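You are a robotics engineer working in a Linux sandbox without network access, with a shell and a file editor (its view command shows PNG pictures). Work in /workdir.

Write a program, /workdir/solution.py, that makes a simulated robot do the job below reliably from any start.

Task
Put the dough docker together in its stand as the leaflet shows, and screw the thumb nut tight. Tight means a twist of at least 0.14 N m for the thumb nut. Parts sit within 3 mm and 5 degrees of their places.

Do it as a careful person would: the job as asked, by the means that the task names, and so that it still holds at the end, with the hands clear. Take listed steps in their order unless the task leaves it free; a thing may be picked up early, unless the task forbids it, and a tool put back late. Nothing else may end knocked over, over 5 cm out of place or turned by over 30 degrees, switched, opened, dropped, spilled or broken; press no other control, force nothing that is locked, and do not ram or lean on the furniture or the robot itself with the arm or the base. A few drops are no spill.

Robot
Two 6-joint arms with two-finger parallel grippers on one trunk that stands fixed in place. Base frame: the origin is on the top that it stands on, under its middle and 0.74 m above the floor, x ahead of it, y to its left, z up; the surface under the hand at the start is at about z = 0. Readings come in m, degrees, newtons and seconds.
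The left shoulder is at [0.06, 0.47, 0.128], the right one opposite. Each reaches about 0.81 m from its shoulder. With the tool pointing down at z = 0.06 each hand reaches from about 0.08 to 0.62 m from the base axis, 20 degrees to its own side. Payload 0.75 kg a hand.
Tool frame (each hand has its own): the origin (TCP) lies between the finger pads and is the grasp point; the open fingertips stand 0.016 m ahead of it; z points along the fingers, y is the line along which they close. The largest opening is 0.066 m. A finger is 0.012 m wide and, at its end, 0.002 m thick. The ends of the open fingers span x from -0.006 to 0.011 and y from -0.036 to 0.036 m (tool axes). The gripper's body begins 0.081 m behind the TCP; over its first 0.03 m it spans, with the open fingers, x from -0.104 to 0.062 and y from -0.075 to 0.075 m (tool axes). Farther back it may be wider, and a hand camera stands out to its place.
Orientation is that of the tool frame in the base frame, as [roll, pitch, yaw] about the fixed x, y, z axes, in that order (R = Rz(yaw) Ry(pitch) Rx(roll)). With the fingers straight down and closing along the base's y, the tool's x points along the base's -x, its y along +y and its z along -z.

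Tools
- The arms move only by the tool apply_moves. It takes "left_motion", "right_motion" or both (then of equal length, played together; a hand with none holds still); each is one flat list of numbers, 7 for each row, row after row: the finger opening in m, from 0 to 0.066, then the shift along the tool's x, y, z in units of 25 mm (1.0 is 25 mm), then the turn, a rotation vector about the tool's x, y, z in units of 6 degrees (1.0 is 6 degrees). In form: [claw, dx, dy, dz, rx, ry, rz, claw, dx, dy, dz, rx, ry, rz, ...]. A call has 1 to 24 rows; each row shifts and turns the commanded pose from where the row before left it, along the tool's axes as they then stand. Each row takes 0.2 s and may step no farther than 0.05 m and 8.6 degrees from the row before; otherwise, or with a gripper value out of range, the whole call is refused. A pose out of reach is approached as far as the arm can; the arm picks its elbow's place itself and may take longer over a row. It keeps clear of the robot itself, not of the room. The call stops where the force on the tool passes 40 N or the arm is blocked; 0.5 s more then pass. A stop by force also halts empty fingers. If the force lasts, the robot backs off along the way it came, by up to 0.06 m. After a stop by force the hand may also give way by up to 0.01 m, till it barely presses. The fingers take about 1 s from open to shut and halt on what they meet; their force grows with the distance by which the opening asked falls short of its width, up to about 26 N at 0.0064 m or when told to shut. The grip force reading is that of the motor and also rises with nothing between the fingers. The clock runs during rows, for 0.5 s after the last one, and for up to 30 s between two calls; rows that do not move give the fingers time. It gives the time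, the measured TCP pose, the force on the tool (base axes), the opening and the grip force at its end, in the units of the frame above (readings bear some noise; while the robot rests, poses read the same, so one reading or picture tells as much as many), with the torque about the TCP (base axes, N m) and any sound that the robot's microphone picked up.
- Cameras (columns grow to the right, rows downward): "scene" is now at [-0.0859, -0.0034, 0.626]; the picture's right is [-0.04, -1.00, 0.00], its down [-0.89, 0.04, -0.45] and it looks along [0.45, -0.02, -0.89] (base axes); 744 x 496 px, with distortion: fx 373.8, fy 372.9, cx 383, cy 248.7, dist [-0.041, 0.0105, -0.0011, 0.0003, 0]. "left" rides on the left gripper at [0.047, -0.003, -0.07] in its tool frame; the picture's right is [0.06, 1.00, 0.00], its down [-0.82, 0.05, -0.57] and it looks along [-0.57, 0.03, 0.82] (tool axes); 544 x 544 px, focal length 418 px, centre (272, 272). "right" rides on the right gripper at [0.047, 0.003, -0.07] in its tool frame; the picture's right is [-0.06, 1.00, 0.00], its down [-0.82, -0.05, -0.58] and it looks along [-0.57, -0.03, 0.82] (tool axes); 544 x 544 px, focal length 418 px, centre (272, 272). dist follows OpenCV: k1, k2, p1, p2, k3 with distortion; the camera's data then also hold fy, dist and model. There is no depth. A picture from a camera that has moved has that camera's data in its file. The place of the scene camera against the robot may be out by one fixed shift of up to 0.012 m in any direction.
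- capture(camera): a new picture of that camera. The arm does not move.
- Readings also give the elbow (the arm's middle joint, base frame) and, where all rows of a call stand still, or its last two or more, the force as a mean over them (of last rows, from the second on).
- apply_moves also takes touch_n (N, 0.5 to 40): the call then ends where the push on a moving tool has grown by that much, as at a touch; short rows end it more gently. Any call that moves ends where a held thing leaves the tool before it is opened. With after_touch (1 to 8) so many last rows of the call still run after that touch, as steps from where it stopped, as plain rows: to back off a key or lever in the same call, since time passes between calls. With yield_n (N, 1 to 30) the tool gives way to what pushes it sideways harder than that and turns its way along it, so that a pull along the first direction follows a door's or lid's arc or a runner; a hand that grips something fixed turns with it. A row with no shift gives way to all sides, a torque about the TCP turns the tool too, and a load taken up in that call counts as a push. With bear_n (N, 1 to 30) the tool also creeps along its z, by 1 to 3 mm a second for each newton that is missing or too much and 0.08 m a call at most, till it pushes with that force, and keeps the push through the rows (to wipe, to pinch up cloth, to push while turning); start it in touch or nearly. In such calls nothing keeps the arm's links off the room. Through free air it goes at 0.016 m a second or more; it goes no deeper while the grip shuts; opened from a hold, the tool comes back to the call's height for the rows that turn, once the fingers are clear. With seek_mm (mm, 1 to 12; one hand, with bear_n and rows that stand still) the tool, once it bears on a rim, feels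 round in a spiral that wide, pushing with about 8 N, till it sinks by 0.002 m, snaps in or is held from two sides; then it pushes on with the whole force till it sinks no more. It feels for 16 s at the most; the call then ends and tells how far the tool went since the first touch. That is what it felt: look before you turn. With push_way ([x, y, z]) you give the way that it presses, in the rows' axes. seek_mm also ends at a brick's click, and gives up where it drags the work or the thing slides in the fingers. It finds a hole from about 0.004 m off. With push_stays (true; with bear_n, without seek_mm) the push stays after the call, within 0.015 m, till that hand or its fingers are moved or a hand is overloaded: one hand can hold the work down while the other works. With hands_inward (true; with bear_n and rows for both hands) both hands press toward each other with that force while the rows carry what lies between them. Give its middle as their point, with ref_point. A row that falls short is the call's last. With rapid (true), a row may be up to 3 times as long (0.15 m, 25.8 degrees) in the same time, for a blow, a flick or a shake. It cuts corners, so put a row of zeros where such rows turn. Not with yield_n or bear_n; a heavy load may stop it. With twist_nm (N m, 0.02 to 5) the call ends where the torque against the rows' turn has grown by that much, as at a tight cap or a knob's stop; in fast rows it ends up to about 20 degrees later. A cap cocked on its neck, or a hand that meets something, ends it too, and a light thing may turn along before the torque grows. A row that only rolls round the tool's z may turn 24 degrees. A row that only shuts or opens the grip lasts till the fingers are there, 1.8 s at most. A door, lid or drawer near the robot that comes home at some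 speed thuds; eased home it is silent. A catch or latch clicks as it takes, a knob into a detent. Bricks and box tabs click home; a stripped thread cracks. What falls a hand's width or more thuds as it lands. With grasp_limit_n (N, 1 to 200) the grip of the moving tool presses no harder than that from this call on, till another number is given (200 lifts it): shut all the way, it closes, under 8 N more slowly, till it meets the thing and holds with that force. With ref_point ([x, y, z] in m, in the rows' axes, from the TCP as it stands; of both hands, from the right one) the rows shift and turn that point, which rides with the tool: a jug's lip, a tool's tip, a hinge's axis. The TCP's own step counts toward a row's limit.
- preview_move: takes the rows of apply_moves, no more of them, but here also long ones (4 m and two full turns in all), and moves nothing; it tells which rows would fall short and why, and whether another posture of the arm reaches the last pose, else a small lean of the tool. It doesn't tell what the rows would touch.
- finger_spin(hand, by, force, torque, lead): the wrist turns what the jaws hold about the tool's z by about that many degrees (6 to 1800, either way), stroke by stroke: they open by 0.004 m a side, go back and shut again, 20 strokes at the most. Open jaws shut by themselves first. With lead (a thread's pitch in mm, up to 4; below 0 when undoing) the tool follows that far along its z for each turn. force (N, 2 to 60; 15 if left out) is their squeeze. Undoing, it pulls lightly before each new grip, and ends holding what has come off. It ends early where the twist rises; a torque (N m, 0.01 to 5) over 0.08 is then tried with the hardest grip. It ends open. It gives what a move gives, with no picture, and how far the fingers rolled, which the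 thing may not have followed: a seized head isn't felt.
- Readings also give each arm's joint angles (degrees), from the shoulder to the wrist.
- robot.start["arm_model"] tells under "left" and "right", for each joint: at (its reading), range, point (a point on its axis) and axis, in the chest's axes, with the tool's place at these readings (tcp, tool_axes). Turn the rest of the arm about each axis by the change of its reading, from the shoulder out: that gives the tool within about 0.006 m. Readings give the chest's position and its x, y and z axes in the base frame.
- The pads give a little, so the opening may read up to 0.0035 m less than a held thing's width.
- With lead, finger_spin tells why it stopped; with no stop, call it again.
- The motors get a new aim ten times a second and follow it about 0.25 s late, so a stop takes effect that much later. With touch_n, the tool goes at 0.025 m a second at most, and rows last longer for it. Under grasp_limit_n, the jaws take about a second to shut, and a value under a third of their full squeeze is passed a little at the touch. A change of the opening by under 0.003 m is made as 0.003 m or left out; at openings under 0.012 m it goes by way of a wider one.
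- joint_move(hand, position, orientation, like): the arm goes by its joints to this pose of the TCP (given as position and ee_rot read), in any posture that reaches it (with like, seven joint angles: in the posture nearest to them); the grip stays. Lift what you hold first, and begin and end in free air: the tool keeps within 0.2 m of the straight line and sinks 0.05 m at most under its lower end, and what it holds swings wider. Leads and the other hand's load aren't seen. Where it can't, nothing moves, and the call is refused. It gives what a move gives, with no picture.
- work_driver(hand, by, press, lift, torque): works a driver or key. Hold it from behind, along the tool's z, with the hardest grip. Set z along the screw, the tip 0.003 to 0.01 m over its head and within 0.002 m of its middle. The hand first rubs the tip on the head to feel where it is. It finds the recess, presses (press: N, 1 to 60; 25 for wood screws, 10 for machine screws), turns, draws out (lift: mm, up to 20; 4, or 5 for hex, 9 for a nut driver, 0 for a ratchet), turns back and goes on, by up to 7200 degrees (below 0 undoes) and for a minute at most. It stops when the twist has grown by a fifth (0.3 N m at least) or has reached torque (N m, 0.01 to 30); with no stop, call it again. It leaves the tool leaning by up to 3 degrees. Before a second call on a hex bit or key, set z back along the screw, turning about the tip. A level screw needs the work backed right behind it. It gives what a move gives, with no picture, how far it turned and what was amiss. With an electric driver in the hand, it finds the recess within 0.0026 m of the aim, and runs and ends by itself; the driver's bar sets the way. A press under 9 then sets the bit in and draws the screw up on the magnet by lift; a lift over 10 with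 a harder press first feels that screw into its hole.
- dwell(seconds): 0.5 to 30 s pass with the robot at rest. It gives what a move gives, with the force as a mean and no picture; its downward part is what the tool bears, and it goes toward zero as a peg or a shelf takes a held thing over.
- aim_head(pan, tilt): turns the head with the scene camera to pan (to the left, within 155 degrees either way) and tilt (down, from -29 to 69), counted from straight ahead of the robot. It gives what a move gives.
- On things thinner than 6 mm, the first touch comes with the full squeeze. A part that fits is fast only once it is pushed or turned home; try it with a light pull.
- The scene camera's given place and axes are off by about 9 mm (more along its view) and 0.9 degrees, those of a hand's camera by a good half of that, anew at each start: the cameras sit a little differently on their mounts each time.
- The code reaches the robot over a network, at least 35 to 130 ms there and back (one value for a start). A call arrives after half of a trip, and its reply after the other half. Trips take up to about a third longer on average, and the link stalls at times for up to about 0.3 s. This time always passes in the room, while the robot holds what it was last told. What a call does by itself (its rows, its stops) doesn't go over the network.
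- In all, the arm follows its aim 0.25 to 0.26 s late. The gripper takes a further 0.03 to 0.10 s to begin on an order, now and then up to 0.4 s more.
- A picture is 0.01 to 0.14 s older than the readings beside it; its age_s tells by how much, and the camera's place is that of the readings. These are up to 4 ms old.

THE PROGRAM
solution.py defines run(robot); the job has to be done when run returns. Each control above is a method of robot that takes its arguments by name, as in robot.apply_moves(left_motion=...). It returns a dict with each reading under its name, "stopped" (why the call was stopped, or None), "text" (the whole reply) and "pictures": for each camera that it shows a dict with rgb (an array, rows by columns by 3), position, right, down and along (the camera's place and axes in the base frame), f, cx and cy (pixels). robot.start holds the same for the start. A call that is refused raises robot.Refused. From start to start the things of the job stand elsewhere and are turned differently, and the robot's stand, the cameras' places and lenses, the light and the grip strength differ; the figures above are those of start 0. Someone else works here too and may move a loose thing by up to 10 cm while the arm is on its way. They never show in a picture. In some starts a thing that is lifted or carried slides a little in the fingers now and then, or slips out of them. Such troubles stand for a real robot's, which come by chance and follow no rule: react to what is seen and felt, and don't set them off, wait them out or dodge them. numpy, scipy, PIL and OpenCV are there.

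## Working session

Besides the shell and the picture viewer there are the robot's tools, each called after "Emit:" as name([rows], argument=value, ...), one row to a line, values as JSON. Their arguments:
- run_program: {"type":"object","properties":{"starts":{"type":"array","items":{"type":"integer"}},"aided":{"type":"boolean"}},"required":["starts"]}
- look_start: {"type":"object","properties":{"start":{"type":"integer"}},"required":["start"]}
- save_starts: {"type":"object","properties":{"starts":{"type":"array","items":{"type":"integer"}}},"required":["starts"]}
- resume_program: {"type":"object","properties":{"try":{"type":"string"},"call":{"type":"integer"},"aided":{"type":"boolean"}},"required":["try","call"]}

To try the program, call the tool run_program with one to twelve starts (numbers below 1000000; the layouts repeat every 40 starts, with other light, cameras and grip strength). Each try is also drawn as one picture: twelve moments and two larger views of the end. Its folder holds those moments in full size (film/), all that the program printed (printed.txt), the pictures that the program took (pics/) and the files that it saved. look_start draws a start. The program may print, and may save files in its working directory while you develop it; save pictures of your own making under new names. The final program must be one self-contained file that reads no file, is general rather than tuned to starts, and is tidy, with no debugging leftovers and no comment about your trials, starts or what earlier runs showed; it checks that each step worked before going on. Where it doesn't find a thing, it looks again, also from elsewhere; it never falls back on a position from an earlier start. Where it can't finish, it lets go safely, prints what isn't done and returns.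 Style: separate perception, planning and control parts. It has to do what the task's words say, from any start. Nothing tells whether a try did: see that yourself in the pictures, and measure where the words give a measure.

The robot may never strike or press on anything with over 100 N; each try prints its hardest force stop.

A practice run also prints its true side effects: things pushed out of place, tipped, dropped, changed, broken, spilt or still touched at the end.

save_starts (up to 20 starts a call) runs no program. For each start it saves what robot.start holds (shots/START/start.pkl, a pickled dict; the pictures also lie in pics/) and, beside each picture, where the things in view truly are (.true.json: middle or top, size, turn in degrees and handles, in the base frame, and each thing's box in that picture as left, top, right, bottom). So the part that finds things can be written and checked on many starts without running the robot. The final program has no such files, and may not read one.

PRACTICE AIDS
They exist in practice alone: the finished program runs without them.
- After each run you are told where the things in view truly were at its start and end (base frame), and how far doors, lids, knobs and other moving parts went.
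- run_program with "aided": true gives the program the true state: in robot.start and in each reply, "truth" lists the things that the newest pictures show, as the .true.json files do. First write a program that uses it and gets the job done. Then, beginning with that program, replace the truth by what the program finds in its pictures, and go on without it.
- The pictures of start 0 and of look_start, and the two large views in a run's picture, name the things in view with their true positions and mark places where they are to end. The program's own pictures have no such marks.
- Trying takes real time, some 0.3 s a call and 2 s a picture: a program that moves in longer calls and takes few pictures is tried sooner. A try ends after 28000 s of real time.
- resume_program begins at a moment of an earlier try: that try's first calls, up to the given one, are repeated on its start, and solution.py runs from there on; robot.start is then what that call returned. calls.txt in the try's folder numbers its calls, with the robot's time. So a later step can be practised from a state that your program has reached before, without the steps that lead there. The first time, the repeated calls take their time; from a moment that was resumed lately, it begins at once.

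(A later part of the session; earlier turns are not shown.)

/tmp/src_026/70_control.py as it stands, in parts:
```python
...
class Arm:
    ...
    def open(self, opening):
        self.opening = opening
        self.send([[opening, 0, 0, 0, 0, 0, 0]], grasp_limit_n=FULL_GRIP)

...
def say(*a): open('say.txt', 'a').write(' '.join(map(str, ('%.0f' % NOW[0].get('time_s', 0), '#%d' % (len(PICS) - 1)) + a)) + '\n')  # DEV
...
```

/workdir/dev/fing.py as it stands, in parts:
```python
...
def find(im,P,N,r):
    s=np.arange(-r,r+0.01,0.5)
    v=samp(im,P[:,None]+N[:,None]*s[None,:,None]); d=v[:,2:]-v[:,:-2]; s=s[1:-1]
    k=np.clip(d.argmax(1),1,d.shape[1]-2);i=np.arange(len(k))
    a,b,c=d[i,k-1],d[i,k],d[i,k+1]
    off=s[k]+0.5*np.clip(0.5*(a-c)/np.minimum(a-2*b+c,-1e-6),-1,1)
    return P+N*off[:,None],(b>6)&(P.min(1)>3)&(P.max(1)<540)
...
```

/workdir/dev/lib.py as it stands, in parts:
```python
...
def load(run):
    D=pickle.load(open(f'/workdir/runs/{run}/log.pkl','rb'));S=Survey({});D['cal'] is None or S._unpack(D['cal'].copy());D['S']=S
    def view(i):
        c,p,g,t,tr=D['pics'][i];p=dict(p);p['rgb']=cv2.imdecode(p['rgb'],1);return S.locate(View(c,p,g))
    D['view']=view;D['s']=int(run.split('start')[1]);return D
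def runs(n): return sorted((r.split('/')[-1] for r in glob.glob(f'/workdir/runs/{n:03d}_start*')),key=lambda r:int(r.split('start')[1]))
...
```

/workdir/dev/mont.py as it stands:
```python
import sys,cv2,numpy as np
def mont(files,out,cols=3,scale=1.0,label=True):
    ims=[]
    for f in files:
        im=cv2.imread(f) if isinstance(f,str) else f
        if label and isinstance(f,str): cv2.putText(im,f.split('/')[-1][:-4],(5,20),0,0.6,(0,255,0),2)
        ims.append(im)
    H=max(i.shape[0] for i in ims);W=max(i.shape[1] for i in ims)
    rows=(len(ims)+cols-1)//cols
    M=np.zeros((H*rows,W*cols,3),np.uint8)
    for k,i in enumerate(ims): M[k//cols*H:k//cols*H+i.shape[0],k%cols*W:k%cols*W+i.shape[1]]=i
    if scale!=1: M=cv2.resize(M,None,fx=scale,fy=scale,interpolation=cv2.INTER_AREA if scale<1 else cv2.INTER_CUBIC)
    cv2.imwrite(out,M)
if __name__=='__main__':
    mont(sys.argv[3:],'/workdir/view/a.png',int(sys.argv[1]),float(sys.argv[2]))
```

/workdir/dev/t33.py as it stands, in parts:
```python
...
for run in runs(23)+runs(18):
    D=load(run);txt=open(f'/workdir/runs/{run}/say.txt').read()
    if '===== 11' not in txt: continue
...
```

```bash
cd /workdir/dev; grep -n "THREADING_LEANS =" -A2 /tmp/src_023/65_grasps.py; cat > t51.py <<'EOF'
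from lib import *
import re
for n in (18,19,23,26):
  for run in runs(n):
    txt=open(f'/workdir/runs/{run}/say.txt').read()
    i=txt.find('===== 11 thumb')
    if i<0: continue
    D=pickle.load(open(f'/workdir/runs/{run}/log.pkl','rb'))
    L=txt[i:].split('\n');sq=lambda s:re.sub(r'\s+',' ',s).replace('[ ','[')
    for k,l in enumerate(L):
        if '   on ' in l:
            ax=[m for m in L[:k] if 'at axle' in m][-1];tip=[m for m in L[:k] if '  tip ' in m][-1];hov=[m for m in L[:k] if 'hover' in m][-1];held=L[k-1]
            pic=int(l.split()[1][1:]);tr=[t for p in D['pics'][pic+1:pic+3] for t in (p[4] or []) if 'nut' in t['name']]
            print(run[1:3],run[9:],sq(ax.split('axle')[1].split(']')[0]).replace('.',''),'| lean',held.split('lean')[1][:5],'| tip',sq(tip.split('tip')[1]),'| hov',sq(hov.split('hover')[1]),'| on',sq(l.split('on')[1]),'|',(tr[0]['centre'],tr[0]['tilt']) if tr else '')
EOF
python3 t51.py
```

```text
75:THREADING_LEANS = {kind: np.array((15, 9, 21, 3) if kind is WHEEL else (24, 30, 18, 36, 41)) * DEG for kind in KINDS}
76-ALL_LEANS = np.array(sorted(range(-177, 180, 3), key=lambda lean: abs(lean - 20))) * DEG
77-SLANTS = np.array([0, -3.5, 3.5, -7, 7]) * DEG
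18 1  [69 22 70 21 74 120 | lean  25.8 | tip  [1.1 0.9 0. ] 25.2 | hov  [0.3 -0.1 -6.5] | on  [0.2 0.3 -4.7] | ([0.167, 0.06, 0.161], 0)
18 2  [68 20 73 20 72 119 | lean  25.7 | tip  [1.5 2.2 0. ] 27.7 | hov  [0.5 0.3 -0.3] | on  [-1.6 1. -3.5] | ([0.167, 0.06, 0.161], 0)
18 3  [71 16 78 4 64 165 | lean  24.8 | tip  [0.4 -0.5 0. ] 29.4 | hov  [-2.2 1. -4.6] | on  [0.8 0.8 -1.1] | ([0.217, 0.06, 0.161], 0)
18 9  [68 17 77 11 65 155 | lean  23.4 | tip  [-0.1 -0. 0. ] 30.7 | hov  [-0.9 -0.3 -3.1] | on  [1.5 0.6 -1.8] | ([0.217, 0.06, 0.161], 0)
19 50  [69 19 74 21 70 122 | lean  24.0 | tip  [1.3 0.6 0. ] 31.0 | hov  [-0.6 -1.2 -4. ] | on  [-0.9 2.3 -4.1] | ([0.167, 0.06, 0.161], 0)
19 65  [69 19 74 19 72 133 | lean  25.4 | tip  [0.6 0. 0. ] 26.6 | hov  [0.6 -1.1 -2. ] | on  [1.1 1.8 -2.3] | ([0.167, 0.06, 0.161], 0)
23 207  [71 14 84 21 61 130 | lean  28.7 | tip  [0.2 2.2 0. ] 37.8 | hov  [0.4 -1.4 -6.5] | on  [-0.1 0.2 -3. ] | ([0.166, 0.06, 0.161], 0)
23 210  [72 16 78 19 68 130 | lean  25.1 | tip  [0.2 0.4 0. ] 45.7 | hov  [0.3 1.5 -0.5] | on  [-0.6 0.3 -3.6] | ([0.167, 0.06, 0.161], 0)
23 211  [72 15 82 19 65 139 | lean  25.0 | tip  [-1.1 -0.2 0. ] 37.0 | hov  [0.2 0.6 -6.3] | on  [1.7 0.5 -0.6] | ([0.167, 0.06, 0.161], 0)
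23 213  [67 22 72 24 65 119 | lean  30.9 | tip  [0.3 1.4 0. ] 26.8 | hov  [1.5 1.6 1. ] | on  [-1.6 0.6 -1.9] | ([0.167, 0.06, 0.161], 0)
23 224  [69 0 104 17 43 153 | lean  34.8 | tip  [-0.1 0.6 0. ] 32.1 | hov  [-0.3 0. -1.7] | on  [0.7 1.2 -1.9] | ([0.217, 0.01, 0.161], 0)
23 225  [67 17 77 23 63 137 | lean  30.6 | tip  [1.2 -0.3 0. ] 25.7 | hov  [0.1 0.4 -5.7] | on  [0.7 0.6 -2.9] | ([0.167, 0.06, 0.161], 0)
23 226  [71 8 97 28 46 134 | lean  36.9 | tip  [0.2 1.6 0. ] 49.6 | hov  [-0.1 -0.6 -2.7] | on  [0.2 0.1 2.6] | ([0.147, 0.032, 0.176], 0)
23 226  [71 9 95 27 49 136 | lean  36.0 | tip  [0.4 1.2 0. ] 48.2 | hov  [0.5 -0.2 -6.5] | on  [0.8 0.2 3.1] | ([0.146, 0.032, 0.177], 2)
23 226  [71 9 94 27 51 137 | lean  35.7 | tip  [0.5 0.7 0. ] 48.5 | hov  [-1.4 0.1 -3.1] | on  [1.5 0.5 3.2] | ([0.147, 0.031, 0.177], 2)
23 226  [71 9 93 26 51 138 | lean  34.8 | tip  [0.4 0.7 0. ] 52.7 | hov  [-0.1 -0.1 -4.6] | on  [0.2 -0.2 2.6] | ([0.207, -0.163, 0.017], 0)
23 226  [73 10 90 17 55 149 | lean  31.6 | tip  [0.8 0.7 0. ] 51.9 | hov  [0.2 0.4 -5.6] | on  [-0.2 1.3 2.4] | ([0.142, 0.035, 0.183], 37)
23 226  [75 10 90 16 53 151 | lean  34.4 | tip  [1. 1. 0.] 29.7 | hov  [1.2 0. -6. ] | on  [0.8 0.9 -3.9] | ([0.163, 0.051, 0.158], 49)
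23 229  [73 17 77 16 68 136 | lean  25.9 | tip  [0.9 0.2 0. ] 25.6 | hov  [0.4 0.2 -4.6] | on  [-0.5 0.8 -3.8] | ([0.167, 0.06, 0.161], 0)
23 230  [72 17 78 20 68 127 | lean  25.1 | tip  [0.2 0.5 0. ] 25.1 | hov  [-0.1 0.7 -2.6] | on  [-0.5 0.9 -2.3] | ([0.167, 0.06, 0.161], 0)
26 242  [72 46 26 12 108 88 | lean  12.8 | tip  [1.5 0.8 0. ] 16.7 | hov  [-1.1 -0.3 -0.9] | on  [-0.3 0.6 -2.7] | ([0.167, 0.06, 0.161], 0)
26 243  [72 26 60 3 83 163 | lean  11.8 | tip  [0.5 0.5 0. ] 23.1 | hov  [1.9 -0.3 -6.2] | on  [-0.4 0.4 -0.1] | ([0.213, 0.06, 0.163], 9)
26 248  [68 15 78 8 77 152 | lean  13.1 | tip  [-1.7 1.3 0. ] 21.9 | hov  [0.5 0.2 -4.3] | on  [-0.2 0.4 -3.3] | ([0.217, 0.01, 0.161], 0)
26 258  [73 42 33 13 100 95 | lean  14.9 | tip  [-0.8 1.6 0. ] 7.0 | hov  [0.9 0.5 -3.7] | on  [-0.6 0.7 -7.1] | 
26 259  [73 46 25 9 106 100 | lean  10.8 | tip  [-1.5 -0.5 0. ] 11.9 | hov  [-1.5 -1.5 -2.5] | on  [1.1 3.6 -2.3] | ([0.176, 0.071, 0.155], 91)
26 268  [67 15 77 8 75 153 | lean  14.9 | tip  [0.1 -0.4 0. ] 22.0 | hov  [-0.9 -0.5 -2.2] | on  [-0. 1.7 -0.8] | ([0.218, 0.01, 0.161], 0)
26 278  [73 35 45 10 99 101 | lean  11.0 | tip  [0.4 -1.7 0. ] 10.5 | hov  [-0.2 -0. -2.6] | on  [-0.5 0.8 -2.7] | ([0.167, 0.06, 0.161], 0)
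26 280  [74 8 94 23 48 147 | lean  32.5 | tip  [0.3 -0.6 0. ] 37.4 | hov  [1. -0.7 -3.5] | on  [-1.5 1.6 2.7] | ([0.167, 0.06, 0.161], 0)
26 389  [71 22 68 17 78 125 | lean  23.1 | tip  [0.2 0. 0. ] 31.5 | hov  [-0. 0.1 -3.4] | on  [0.3 0. -3.7] | ([0.166, 0.06, 0.161], 0)
26 394  [73 37 42 8 102 97 | lean  11.8 | tip  [-1.2 1.9 0. ] 13.1 | hov  [-0.8 0.6 -0.9] | on  [0.2 -1.8 -3. ] | ([0.167, 0.056, 0.163], 9)
```

```bash
cd /workdir/runs; grep -v "settle" 026_start266/say.txt | awk '/===== 8/{f=1} f' | head -40 | cut -c1-150; cd ../dev; python3 - <<'EOF'
from lib import *
D=pickle.load(open('/workdir/runs/026_start266/log.pkl','rb'));last=None
for i,p in enumerate(D['pics']):
    for t in p[4] or []:
        if 'ring' in t['name'] and t['centre'][0]<-0.02 and t['centre'][1]>-0.25 and t['centre']!=last: print(i,p[3],t['centre'],t['tilt']);last=t['centre']
EOF
ls exp; grep -l "preview" exp/*.py; ls ../runs | head -20
```

```text
600 #95 ===== 8 spacer ring [ -29.5 -177.5   14. ] s0.55 loose 4
608 #97 inspect right [ -30.7 -192.7    7.2] off [ -1.2 -15.2  -6.8] tilt 88 s0.25 0
608 #97 SETBACK there is no spacer ring where one seemed to lie
613 #98 SEARCH spacer ring
687 #111 ===== 8 spacer ring [ 272.  -453.5   14. ] s0.18 loose 3
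696 #113 inspect right [ 273.6 -445.1   28.7] off [ 1.6  8.4 14.7] tilt 65 s0.36 0
696 #113 SETBACK there is no spacer ring where one seemed to lie
701 #114 SEARCH spacer ring
725 #118 ===== 8 spacer ring [ 260. -389.   14.] s0.15 loose 3
733 #120 inspect right [ 256.4 -389.1  -10. ] off [ -3.6  -0.1 -24. ] tilt 83 s0.32 2
733 #120 SETBACK there is no spacer ring where one seemed to lie
737 #121 SEARCH spacer ring
761 #125 ===== 8 spacer ring [ 369.5 -390.5   14. ] s0.19 loose 3
772 #127 inspect right [ 374.2 -396.9    2.3] off [  4.7  -6.4 -11.7] tilt 82 s0.33 2
772 #127 SETBACK there is no spacer ring where one seemed to lie
778 #128 SEARCH spacer ring
885 #149 ===== 8 spacer ring [-68.5 -96.5  14. ] s0.17 loose 3
890 #150 SETBACK the right arm finds no way
893 #151 SEARCH spacer ring
1002 #172 ===== 8 spacer ring [-68.5 -96.5  14. ] s0.18 loose 3
1006 #173 SETBACK the right arm finds no way
1010 #174 SEARCH spacer ring
1117 #195 ===== 8 spacer ring [-68.5 -96.5  14. ] s0.20 loose 3
1122 #196 SETBACK the right arm finds no way
1126 #197 SEARCH spacer ring
1211 #213 ===== 8 spacer ring [-68.5 -96.5  14. ] s0.17 loose 3
1216 #214 SETBACK the right arm finds no way
1220 #215 SEARCH spacer ring
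1327 #236 ===== 8 spacer ring [-68.5 -96.5  14. ] s0.19 loose 3
1332 #237 SETBACK the right arm finds no way
1336 #238 SEARCH spacer ring
1444 #259 ===== 8 spacer ring [-68.5 -96.5  14. ] s0.18 loose 3
1448 #260 SETBACK the right arm finds no way
1452 #261 SEARCH spacer ring
1560 #282 ===== 8 spacer ring [-68.5 -96.5  14. ] s0.17 loose 3
1564 #283 SETBACK the right arm finds no way
1568 #284 SEARCH spacer ring
1654 #300 ===== 8 spacer ring [-68.5 -95.   14. ] s0.16 loose 3
1659 #301 SETBACK the right arm finds no way
1659 #301 GAVE UP the spacer ring could not be put on
0 14.4 [-0.032, -0.179, 0.01] 37
73 446.5 [-0.032, -0.18, 0.01] 36
96 605.0 [-0.081, -0.1, 0.005] 0
common.py
dev.py
e1.py
e2.py
e3.py
e4.py
e5.py
e6.py
e7.py
exp/e5.py
exp/e7.py
003_start0
004_start0
005_start0
006_start0
007_start0
007_start9
008_start9
009_start3
009_start9
010_start1
010_start2
010_start3
010_start4
011_start0
011_start11
011_start12
011_start13
011_start24
011_start25
011_start26
```

```bash
cd /workdir/runs; grep -v "settle" 026_start375/say.txt | awk '/===== 8/{f=1} f' | head -50 | cut -c1-150; echo; grep -v "settle" 026_start280/say.txt | awk '/===== 10/{f=1} f' | head -50 | cut -c1-150
```

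```text
718 #115 ===== 8 spacer ring [ -32.5 -308.    14. ] s0.55 loose 4
726 #117 inspect right [ -33.2 -306.2    9.9] off [-0.7  1.8 -4.1] tilt 39 s0.84 2
726 #117   not allowed right [ 72.  -7. 151.  45.  65.  31.]
726 #117   not allowed right [  72.   -0.  147.   40.   74. -160.]
726 #117   not allowed right [ 71.  -7. 152.  46.  65.  40.]
744 #117   grasp False 66.0 [  72.    2.  146.   44.   74. -162.]
745 #118   again [-0.5 -1.4 -1.9] s0.79
753 #118   gap 4.3 expect p[ 7.9 20.3 12. ] lean -93.6 roll -10.3 s0.00
753 #118 SETBACK the fingers missed the spacer ring
763 #119 ===== 8 spacer ring [ -43. -281.   14.] s0.38 loose 4
771 #121 inspect right [ -46.  -281.5    5. ] off [-3.  -0.5 -9. ] tilt 0 s0.87 2
788 #121 ===== 8 end bush [  44. -293.   14.] s0.40 loose 4
794 #123 inspect right [  42.2 -292.4   12.5] off [-1.8  0.6 -1.5] tilt 0 s0.84 2
797 #123   grasp True 48.0 [ 67.  -9. 143.  22.  69.  37.]
798 #124   again [-0.2  0.   0.5] s0.94
802 #124   gap 31.4 expect p[ 2.6 -0.8 14.5] lean 30.1 roll 0.2 s0.00
806 #125   held p[ 2.8 -0.  14.9] lean 29.0 roll 0.6 s0.83 gap 30.7
807 #125 lay down [ 125.9 -288.7   13.5] tilt 0
814 #126 ===== 8 spacer ring [ -43. -281.   14.] s0.39 loose 4
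822 #128 inspect right [ -45.6 -281.6    5. ] off [-2.6 -0.6 -9. ] tilt 0 s0.87 2
838 #128 SETBACK neither hand can take the spacer ring
838 #129 ===== 8 spacer ring [ -43. -281.   14.] s0.39 loose 4
846 #131 inspect right [ -45.9 -281.6    5. ] off [-2.9 -0.6 -9. ] tilt 0 s0.86 2
864 #131 SETBACK neither hand can take the spacer ring
864 #132 ===== 8 spacer ring [ -43. -281.   14.] s0.38 loose 4
872 #134 inspect right [ -45.4 -281.4    5. ] off [-2.4 -0.4 -9. ] tilt 0 s0.88 2
887 #134 SETBACK neither hand can take the spacer ring
887 #135 ===== 8 spacer ring [ -43. -281.   14.] s0.39 loose 4
895 #137 inspect right [ -45.8 -281.6    5. ] off [-2.8 -0.6 -9. ] tilt 0 s0.87 2
911 #137 SETBACK neither hand can take the spacer ring
911 #138 ===== 8 spacer ring [ -43. -281.   14.] s0.38 loose 4
918 #140 inspect right [ -45.8 -281.5    5. ] off [-2.8 -0.5 -9. ] tilt 0 s0.88 2
935 #140 SETBACK neither hand can take the spacer ring
935 #141 ===== 8 spacer ring [ -43. -281.   14.] s0.38 loose 4
943 #143 inspect right [ -45.7 -281.7    5. ] off [-2.7 -0.7 -9. ] tilt 0 s0.88 2
960 #143 SETBACK neither hand can take the spacer ring
960 #144 ===== 8 spacer ring [ -43. -281.   14.] s0.39 loose 4
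968 #146 inspect right [ -45.8 -281.7    5. ] off [-2.8 -0.7 -9. ] tilt 0 s0.87 2
984 #146 SETBACK neither hand can take the spacer ring
984 #147 ===== 8 spacer ring [ -43. -281.   14.] s0.39 loose 4
992 #149 inspect right [ -45.9 -281.5    5. ] off [-2.9 -0.5 -9. ] tilt 0 s0.86 2
1008 #149 SETBACK neither hand can take the spacer ring
1008 #150 ===== 8 spacer ring [ -43. -281.   14.] s0.39 loose 4
1016 #152 inspect right [ -45.6 -281.5    5. ] off [-2.6 -0.5 -9. ] tilt 0 s0.86 2
1034 #152 SETBACK neither hand can take the spacer ring
1034 #153 ===== 8 spacer ring [ -43. -281.   14.] s0.39 loose 4
1042 #155 inspect right [ -45.8 -281.6    5. ] off [-2.8 -0.6 -9. ] tilt 0 s0.86 2
1058 #155 SETBACK neither hand can take the spacer ring
1058 #155 GAVE UP the spacer ring could not be put on
1058 #155 END cpu 239

783 #123 ===== 10 end bush [ 42.5 -72.5  14. ] s0.14 loose 2
792 #125 inspect right [ 45.5 -75.    4.6] off [ 3.  -2.5 -9.4] tilt 0 s0.79 2
801 #125   grasp False 66.0 [ 75.   5. 114.  42.  62. -99.]
802 #126   again [0. 0. 0.] s0.00
802 #126 SETBACK the end bush is no longer where it was
807 #127 ===== 10 end bush [ 42.5 -72.5  14. ] s0.13 loose 2
816 #129 inspect right [ 45.3 -74.9   4.7] off [ 2.8 -2.4 -9.3] tilt 0 s0.76 2
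844 #131 inspect left [ 48.  -74.    4.5] off [ 5.5 -1.5 -9.5] tilt 0 s0.76 2
859 #131 SETBACK neither hand can take the end bush
859 #132 ===== 10 end bush [ 42.5 -72.5  14. ] s0.13 loose 2
868 #134 inspect right [ 45.8 -75.    4.7] off [ 3.3 -2.5 -9.3] tilt 0 s0.79 2
878 #134   grasp False 66.0 [  75.    6.  113.   42.   63. -100.]
879 #135   again [0. 0. 0.] s0.00
879 #135 SETBACK the end bush is no longer where it was
884 #136 ===== 10 end bush [ 42.5 -72.5  14. ] s0.13 loose 2
892 #138 inspect right [ 45.2 -74.8   4.7] off [ 2.7 -2.3 -9.3] tilt 0 s0.79 2
921 #140 inspect left [ 48.1 -73.8   4.5] off [ 5.6 -1.3 -9.5] tilt 0 s0.77 2
935 #140 SETBACK neither hand can take the end bush
935 #141 ===== 10 end bush [ 42.5 -72.5  14. ] s0.13 loose 2
943 #143 inspect right [ 45.4 -74.8   4.6] off [ 2.9 -2.3 -9.4] tilt 0 s0.79 2
953 #143   grasp False 66.0 [  75.    6.  112.   42.   64. -100.]
954 #144   again [0. 0. 0.] s0.00
954 #144 SETBACK the end bush is no longer where it was
959 #145 ===== 10 end bush [ 42.5 -72.5  14. ] s0.13 loose 2
967 #147 inspect right [ 45.4 -74.9   4.7] off [ 2.9 -2.4 -9.3] tilt 0 s0.79 2
996 #149 inspect left [ 47.9 -73.9   4.5] off [ 5.4 -1.4 -9.5] tilt 0 s0.77 2
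1011 #149 SETBACK neither hand can take the end bush
1011 #150 ===== 10 end bush [ 42.5 -72.5  14. ] s0.13 loose 2
1020 #152 inspect right [ 45.4 -74.8   4.7] off [ 2.9 -2.3 -9.3] tilt 0 s0.79 2
1030 #152   grasp False 66.0 [  75.    8.  117.   45.   55. -102.]
1031 #153   again [ 0.6 -1.   0.9] s0.80
1038 #153   gap 30.6 expect p[  5.6 -12.9  15. ] lean -32.3 roll -0.9 s0.00
1042 #154   held p[ 7.3  0.  14. ] lean -32.2 roll -0.8 s0.83 gap 29.8
1045 #154 lay down [ 158.2 -195.8   13.5] tilt 0
1054 #155 ===== 10 end bush [ 158. -194.   14.] s0.64 loose 2
1065 #157 inspect right [ 159.2 -195.3   12.6] off [ 1.2 -1.3 -1.4] tilt 0 s0.84 2
1070 #157   grasp True 48.0 [ 53.   7. 120.  26.  68.  48.]
1071 #158   again [-0.9 -0.6  0.1] s0.93
1076 #158   gap 31.5 expect p[ 2.1 -0.5 14.6] lean 23.6 roll -0.1 s0.00
1080 #159   held p[ 1.7  0.  14.4] lean 23.4 roll -0.4 s0.84 gap 30.8
1084 #159 at axle [ 71.  15.  80.  18.  66. 145.] [array([19.,  8., 48.]), array([11., 21., 45.])]
1085 #160   held p[ 1.6  0.  14.2] lean 23.2 roll -1.4 s0.78 gap 30.3
1085 #160   tip [-0.7 -1.1  0. ] 33.5
1089 #160   hover [ 0.  -1.4 -6.4]
1090 #160   down [-0.5 -0.4 -3.9] [0.8, 0.6, -1.9]
1091 #160   down [-0.8 -0.3 -2.7] [-0.6, -2.8, -2.9]
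1092 #160   down [-1.7  1.   4.6] [2.0, 8.5, 3.3]
1093 #160   down [ 0.6  0.7 10.4] [3.3, 6.9, 3.7]
1094 #160   down [ 0.   0.6 16.7] [1.4, 6.5, 3.0]
1095 #161   held p[ 1.6  0.  14.3] lean 22.0 roll -0.7 s0.81 gap 30.2
```

```bash
cd /workdir/runs; for r in 003_start0 004_start0 005_start0 006_start0; do echo == $r; wc -l $r/solution.py; grep -c preview $r/calls.txt; head -c 1500 $r/printed.txt; done; ls -d 00[12]*; cat ../dev/exp/e5.py | head -30
```

```text
== 003_start0
71 003_start0/solution.py
0
['Refused', 'start'] /workdir/runs/003_start0
dict_keys(['stopped', 'text', 'time_s', 'left_position', 'left_ee_rot', 'left_contact_force', 'left_ft_torque', 'left_finger_gap', 'left_finger_force', 'left_joint angles', 'left_elbow', 'right_position', 'right_ee_rot', 'right_contact_force', 'right_ft_torque', 'right_finger_gap', 'right_finger_force', 'right_joint angles', 'right_elbow', 'chest position', 'chest axes', 'head pan, tilt', 'truth', 'pictures', 'arm_model'])
[{'name': 'end bush', 'centre': [0.09, -0.158, 0.009], 'size': [0.032, 0.03, 0.009], 'yaw': 36.0, 'tilt': 20, 'foot_top_z': [-0.002, 0.021]}, {'name': 'pin wheel', 'centre': [-0.022, 0.212, 0.013], 'size': [0.052, 0.052, 0.012], 'yaw': 72.0, 'tilt': 27, 'foot_top_z': [-0.008, 0.033]}, {'name': 'spacer ring', 'centre': [0.133, -0.214, 0.013], 'size': [0.021, 0.02, 0.01], 'yaw': -12.0, 'tilt': 0, 'foot_top_z': [0.008, 0.018]}, {'name': 'pin wheel', 'centre': [-0.008, 0.302, 0.014], 'size': [0.052, 0.052, 0.012], 'yaw': 21.0, 'tilt': 0, 'foot_top_z': [0.008, 0.02]}, {'name': 'spacer ring', 'centre': [0.054, -0.313, 0.013], 'size': [0.021, 0.02, 0.01], 'yaw': -81.0, 'tilt': 0, 'foot_top_z': [0.008, 0.018]}, {'name': 'pin wheel', 'centre': [0.069, 0.164, 0.014], 'size': [0.052, 0.052, 0.012], 'yaw': 89.0, 'tilt':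 0, 'foot_top_z': [0.008, 0.02]}, {'name': 'spacer ring', 'centre': [0.199, -0.312, 0.013], 'size': [0.021, 0.02, 0.01], 'yaw': 81.0, 'tilt': 0, 'foot_top_z': [0.008, 0.018]}, {'name': 'pin wheel', 'centre': == 004_start0
68 004_start0/solution.py
58
left t=1.8 cmd [0.2  0.25 0.25] err mm [ 1.3 -0.9  0.4] deg [0.1997 0.3002 0.0995] F [3.4, -6.5, 4.3] gap 0.0659 None []
right t=3.5 cmd [ 0.2  -0.25  0.25] err mm [ 2.2  0.6 -1.6] deg [-0.3002  0.1997  0.1005] F [4.5, 5.6, 4.6] gap 0.0659 None []
{'stopped': None, 'text': "right hand would fall short: row 2, 3 (row 2: the arm would meet the robot's body; short by 0.058 m and 32.0 degrees; no clear posture reaches the last pose from here; it does with the tool turned by [0.0, 15.0, 0.0] degrees about the base axes)", 'right hand would fall short': "row 2, 3 (row 2: the arm would meet the robot's body; short by 0.058 m and 32.0 degrees; no clear posture reaches the last pose from here; it does with the tool turned by [0.0, 15.0, 0.0] degrees about the base axes)", 'pictures': {}} 0.4939885139465332
{'stopped': None, 'text': "right hand would fall short: row 1, 2 (row 1: the arm would meet the robot's body; short by 0.06 m and 0.0 degrees; no clear posture reaches the last pose from here; it does with the tool turned by [0.0, 15.0, 0.0] degrees about the base axes)", 'right hand would fall short': "row 1, 2 (row 1: the arm would meet the robot's body; short by 0.06 m and 0.0 degrees; no clear posture reaches the last pose from here; it does with the tool turned by [0.0, 15.0, 0.0] degrees about the base axes)", 'pictures': {}}
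[0.073, -0.22, 0.02] -135 right hand would fall short: row 2, 3, 4 (row 2: the arm would meet the robot's body; short by 0.003 m and 3.0 degrees; no clea== 005_start0
70 005_start0/solution.py
66
left t=2.0 cmd [0.2  0.3  0.25] err mm [ 0.3 -1.6  0.3] deg [ 0.2003  0.1997 -0.2003] F [3.5, -5.5, 4.5] gap 0.0659 None []
right t=4.0 cmd [ 0.25 -0.25  0.2 ] err mm [ 0.9  2.4 -1.6] deg [-0.2114  0.2129 -0.4   ] F [5.1, 6.4, 3.3] gap 0.0659 None []
== 006_start0
84 006_start0/solution.py
24
left t=2.0 cmd [0.25 0.25 0.2 ] err mm [-0.3 -1.6 -1.6] deg [0.3518 0.4962 0.4005] F [5.0, -6.7, 2.8] gap 0.0659 None []
right t=4.0 cmd [ 0.25 -0.25  0.2 ] err mm [ 0.5  2.8 -1. ] deg [-0.2821  0.2836 -0.3   ] F [5.4, 5.1, 3.6] gap 0.0659 None []
right t=8.4 cmd [ 0.07 -0.22  0.15] err mm [50.  -7.7 12.1] deg [ -0.3434  -0.3648 -12.7989] F [1.7, 7.7, 2.0] gap 0.0659 None []
def run(robot):
    rng=np.random.default_rng(int(abs(robot.start['left_position'][0])*1e4))
    S=Survey({});out=[]
    arms={h:Arm(robot,h,S) for h in HANDS}
    for h in ('left','right'):
        a=arms[h];a.follow([np.array([55,-12,92,0,100,0])*DEG]);a.synchronise()
        n=0
        while n<(450 if h=='left' else 150):
            p=np.array([rng.uniform(-0.07,0.15),rng.uniform(0.2,0.38)*(1 if h=='left' else -1),rng.uniform(0.012,0.07)])
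            az=rng.uniform(0,2*math.pi);lean=rng.uniform(15,72)*DEG
            R=rot(heading(az)*lean)@tool_attitude(rng.uniform(0,2*math.pi),0)
            if abs(R[2,1])>0.45: continue
            q=inverse(h,Pose(p-R@PINCH,R))
            if q is None or not(np.all(q>np.array([20,-50,25,-170,5,-175])*DEG) and np.all(q<np.array([76,68,179,170,130,175])*DEG)) or q[2]<135*DEG: continue
            n+=1
            q1=q.copy();q1[1]=-15*DEG;q1[2]=100*DEG
            path=[a.q+(q1-a.q)*s for s in np.linspace(0.1,1,10)]+[q1+(q-q1)*s for s in np.linspace(0,1,13)[1:]]
            rows=rows_between(a.aim,[forward(h,x) for x in path],0.05)
            try: t=robot.preview_move(**{h+'_motion':flattened(rows)})['text']
            except robot.Refused as e: t='REF '+str(e)
            out.append((h,q,t))
    pickle.dump((out,robot.start['arm_model']),open('prev.pkl','wb'))ls: cannot access '00[12]*': No such file or directory
```

```bash
cd /workdir/dev; wc -l src/*; cat src/20_kinematics.py; ls exp; cat exp/e7.py
```

```text
    98 src/10_geometry.py
   106 src/20_kinematics.py
    51 src/30_things.py
    99 src/40_views.py
   200 src/45_survey.py
    85 src/50_parts.py
   283 src/55_poses.py
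   224 src/60_planning.py
   261 src/65_grasps.py
   220 src/70_control.py
   556 src/80_job.py
  2183 total
# =============================================================================
# The robot's build
# =============================================================================

HANDS = ("left", "right")
SHOULDER = np.array([0.06, 0.47, 0.128])            # the left one; the right is its mirror image
UPPER_ARM = np.array([0.06, 0.0, 0.3])
FOREARM = 0.3
WRIST_TO_TCP = 0.2
MIRROR = np.diag([1.0, -1.0, 1.0])
# The first joint meets the robot's body at 76.4 degrees; the second is held where the elbow stays over the table.
JOINT_LOW = np.array([-20, -36, 25, -170, 15, -170]) * DEG
JOINT_HIGH = np.array([75.6, 68, 174, 170, 124, 170]) * DEG
JOINT_LEEWAY = 0.5 * DEG                             # for small corrections to a planned posture
MAX_GAP = 0.066
MAST_LEAN = 16 * DEG
CAMERA_MOUNT = {
    "left": Pose((0.0473, -0.0028, -0.07), rot(np.array([-28.10, -26.45, 83.63]) * DEG)),
    "right": Pose((0.0473, 0.0028, -0.07), rot(np.array([-26.89, -28.53, 90.22]) * DEG)),
}
# A finger's outline as its hand camera sees it; y counts outwards from half the opening.
FINGER_OUTLINE = np.array([[13.98, 12.28, -8.0], [9.02, 0.41, 17.7], [-0.86, -0.08, 16.53],
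                           [-16.07, 4.18, -25.0]]) * MM


def chain(hand, q):
    """Joint axes, points on them, and the tool's pose."""
    swivel = rot(EZ * -q[0])
    upper = swivel @ rot(EY * q[1])
    fore = upper @ rot(EY * q[2])
    rolled = fore @ rot(EZ * -q[3])
    tool = rolled @ rot(EY * q[4]) @ rot(EZ * -q[5])
    elbow = SHOULDER + upper @ UPPER_ARM
    wrist = elbow + FOREARM * fore[:, 2]
    axes = np.array([-EZ, swivel[:, 1], swivel[:, 1], -fore[:, 2], rolled[:, 1], -tool[:, 2]])
    points = np.array([SHOULDER, SHOULDER, elbow, wrist, wrist, wrist])
    tcp = wrist + WRIST_TO_TCP * tool[:, 2]
    if hand == "right":
        return -axes @ MIRROR, points @ MIRROR, Pose(MIRROR @ tcp, MIRROR @ tool @ MIRROR)
    return axes, points, Pose(tcp, tool)


def forward(hand, q):
    return chain(hand, q)[2]


def inverse(hand, pose):
    """The elbow-up joint angles of a tool pose, or None beyond the arm's length."""
    p, R = (pose.p, pose.R) if hand == "left" else (MIRROR @ pose.p, MIRROR @ pose.R @ MIRROR)
    wrist = p - WRIST_TO_TCP * R[:, 2] - SHOULDER
    upper, offset = np.linalg.norm(UPPER_ARM), math.atan2(UPPER_ARM[0], UPPER_ARM[2])
    cosine = (wrist @ wrist - upper ** 2 - FOREARM ** 2) / (2 * upper * FOREARM)
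    if abs(cosine) > 1:
        return None
    bend = math.acos(cosine)
    swivel = math.atan2(-wrist[1], wrist[0])
    lift = (math.atan2(math.hypot(wrist[0], wrist[1]), wrist[2]) - offset
            - math.atan2(FOREARM * math.sin(bend), upper + FOREARM * cosine))
    W = (rot(EZ * -swivel) @ rot(EY * (lift + bend + offset))).T @ R
    return np.array([swivel, lift, bend + offset, -math.atan2(W[1, 2], W[0, 2]),
                     math.acos(np.clip(W[2, 2], -1, 1)), -math.atan2(W[2, 1], -W[2, 0])])


def gravity_torques(hand, q):
    """The moments of the arm's own weight about its joints, in N m."""
    axes, points, tool = chain(hand, q)
    shoulder, elbow, wrist = points[1:4]
    masses = ((0.8, 0.3 * shoulder + 0.7 * elbow, 2), (0.75, 0.4 * elbow + 0.6 * wrist, 3),
              (0.7, tool @ (-0.012, 0, -0.11), 6))
    torques = np.zeros(6)
    for mass, centre, joints in masses:
        lever = centre - points[:joints]
        torques[:joints] += 9.81 * mass * (axes[:joints, 1] * lever[:, 0] - axes[:joints, 0] * lever[:, 1])
    return torques


class ArmModel:
    """Where a hand and its camera truly are at given motor angles.

    The errors are: six joint offsets, the camera's turn and shift on its mount,
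    and how far four joints give per N m of the arm's weight.
    """

    SIGMA = np.r_[np.array([1.5, 1, 1, 3, 3, 3]) * DEG, [0.4 * DEG] * 3, [5 * MM] * 3,
                  np.array([0.3, 0.3, 1.0, 1.0]) * DEG]

    def __init__(self, hand, errors=None):
        self.hand = hand
        self.errors = np.zeros(len(self.SIGMA)) if errors is None else errors
        self.mount = CAMERA_MOUNT[hand].nudged(self.errors[6:12])

    def bend(self, q):
        return self.errors[:6] + np.r_[0, self.errors[12:16], 0] * gravity_torques(self.hand, q)

    def tool(self, q):
        return forward(self.hand, q + self.bend(q))

    def motors(self, pose, leeway=0.0):
        """The motor angles that put the tool at a pose, or None if they are out of range."""
        true = inverse(self.hand, pose)
        if true is None:
            return None
        q = true - self.bend(true - self.errors[:6])
        return q if np.all((q > JOINT_LOW - leeway) & (q < JOINT_HIGH + leeway)) else None


common.py
dev.py
e1.py
e2.py
e3.py
e4.py
e5.py
e6.py
e7.py
import re
def run(robot):
    rng=np.random.default_rng(int(abs(robot.start['left_position'][0])*1e4))
    S=Survey({});out=[];h='right';a=Arm(robot,h,S)
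    def short(poses,gap):
        rows=rows_between(a.aim,poses,gap)
        try: t=robot.preview_move(right_motion=flattened(rows))['text']
        except robot.Refused as e: return -1,str(e)
        m=re.search(r'fall short: row (\d+)',t)
        return (int(m[1])-1 if m else None),t
    for fam,q6 in enumerate((30,-150,-60,120)):
        a.follow([np.array([62,-5,120,25,70,q6])*DEG]);a.synchronise();n=0
        while n<(90 if fam<2 else 30):
            if n%15==0: a.open((0.066,0.03)[(n//15)%2])
            steep=rng.uniform(22,55)*DEG;yaw=rng.uniform(-15,30)*DEG;z=np.array([-math.cos(steep)*math.cos(yaw),-math.cos(steep)*math.sin(yaw),-math.sin(steep)])
            y=unit(np.cross(z,EZ));R=np.c_[np.cross(y,z),y,z]@rot(EZ*rng.uniform(0,2*math.pi))
            if fam<2 and abs(R[2,1])>0.5: continue
            q1=rng.uniform(68,75.5)*DEG;hz=rng.uniform(0.008,0.02)
            def at(r): return Pose(np.r_[0.06+r*math.cos(q1)+0.2*z[0],-0.47+r*math.sin(q1)+0.2*z[1],hz]-np.r_[0,0,(R@PINCH)[2]],R)
            q=inverse(h,at(0.18))
            if q is None or abs(q[5]/DEG-q6)>45 or abs(q[5])>168*DEG: continue
            rs=np.arange(0.27,0.10,-0.008);k,t=short([at(r) for r in rs],a.opening);n+=1
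            if k is None or k<1: out.append((None,None,a.opening,t));continue
            fine=np.linspace(rs[k-1],rs[k],9);j,t=short([at(0.27)]+[at(r) for r in fine],a.opening)
            if j is None or j<2: out.append((None,None,a.opening,t));continue
            r=(fine[j-1]+fine[j-2])/2;out.append((inverse(h,at(r)),r,a.opening,t))
    pickle.dump((out,robot.start['arm_model']),open('prev.pkl','wb'))
```

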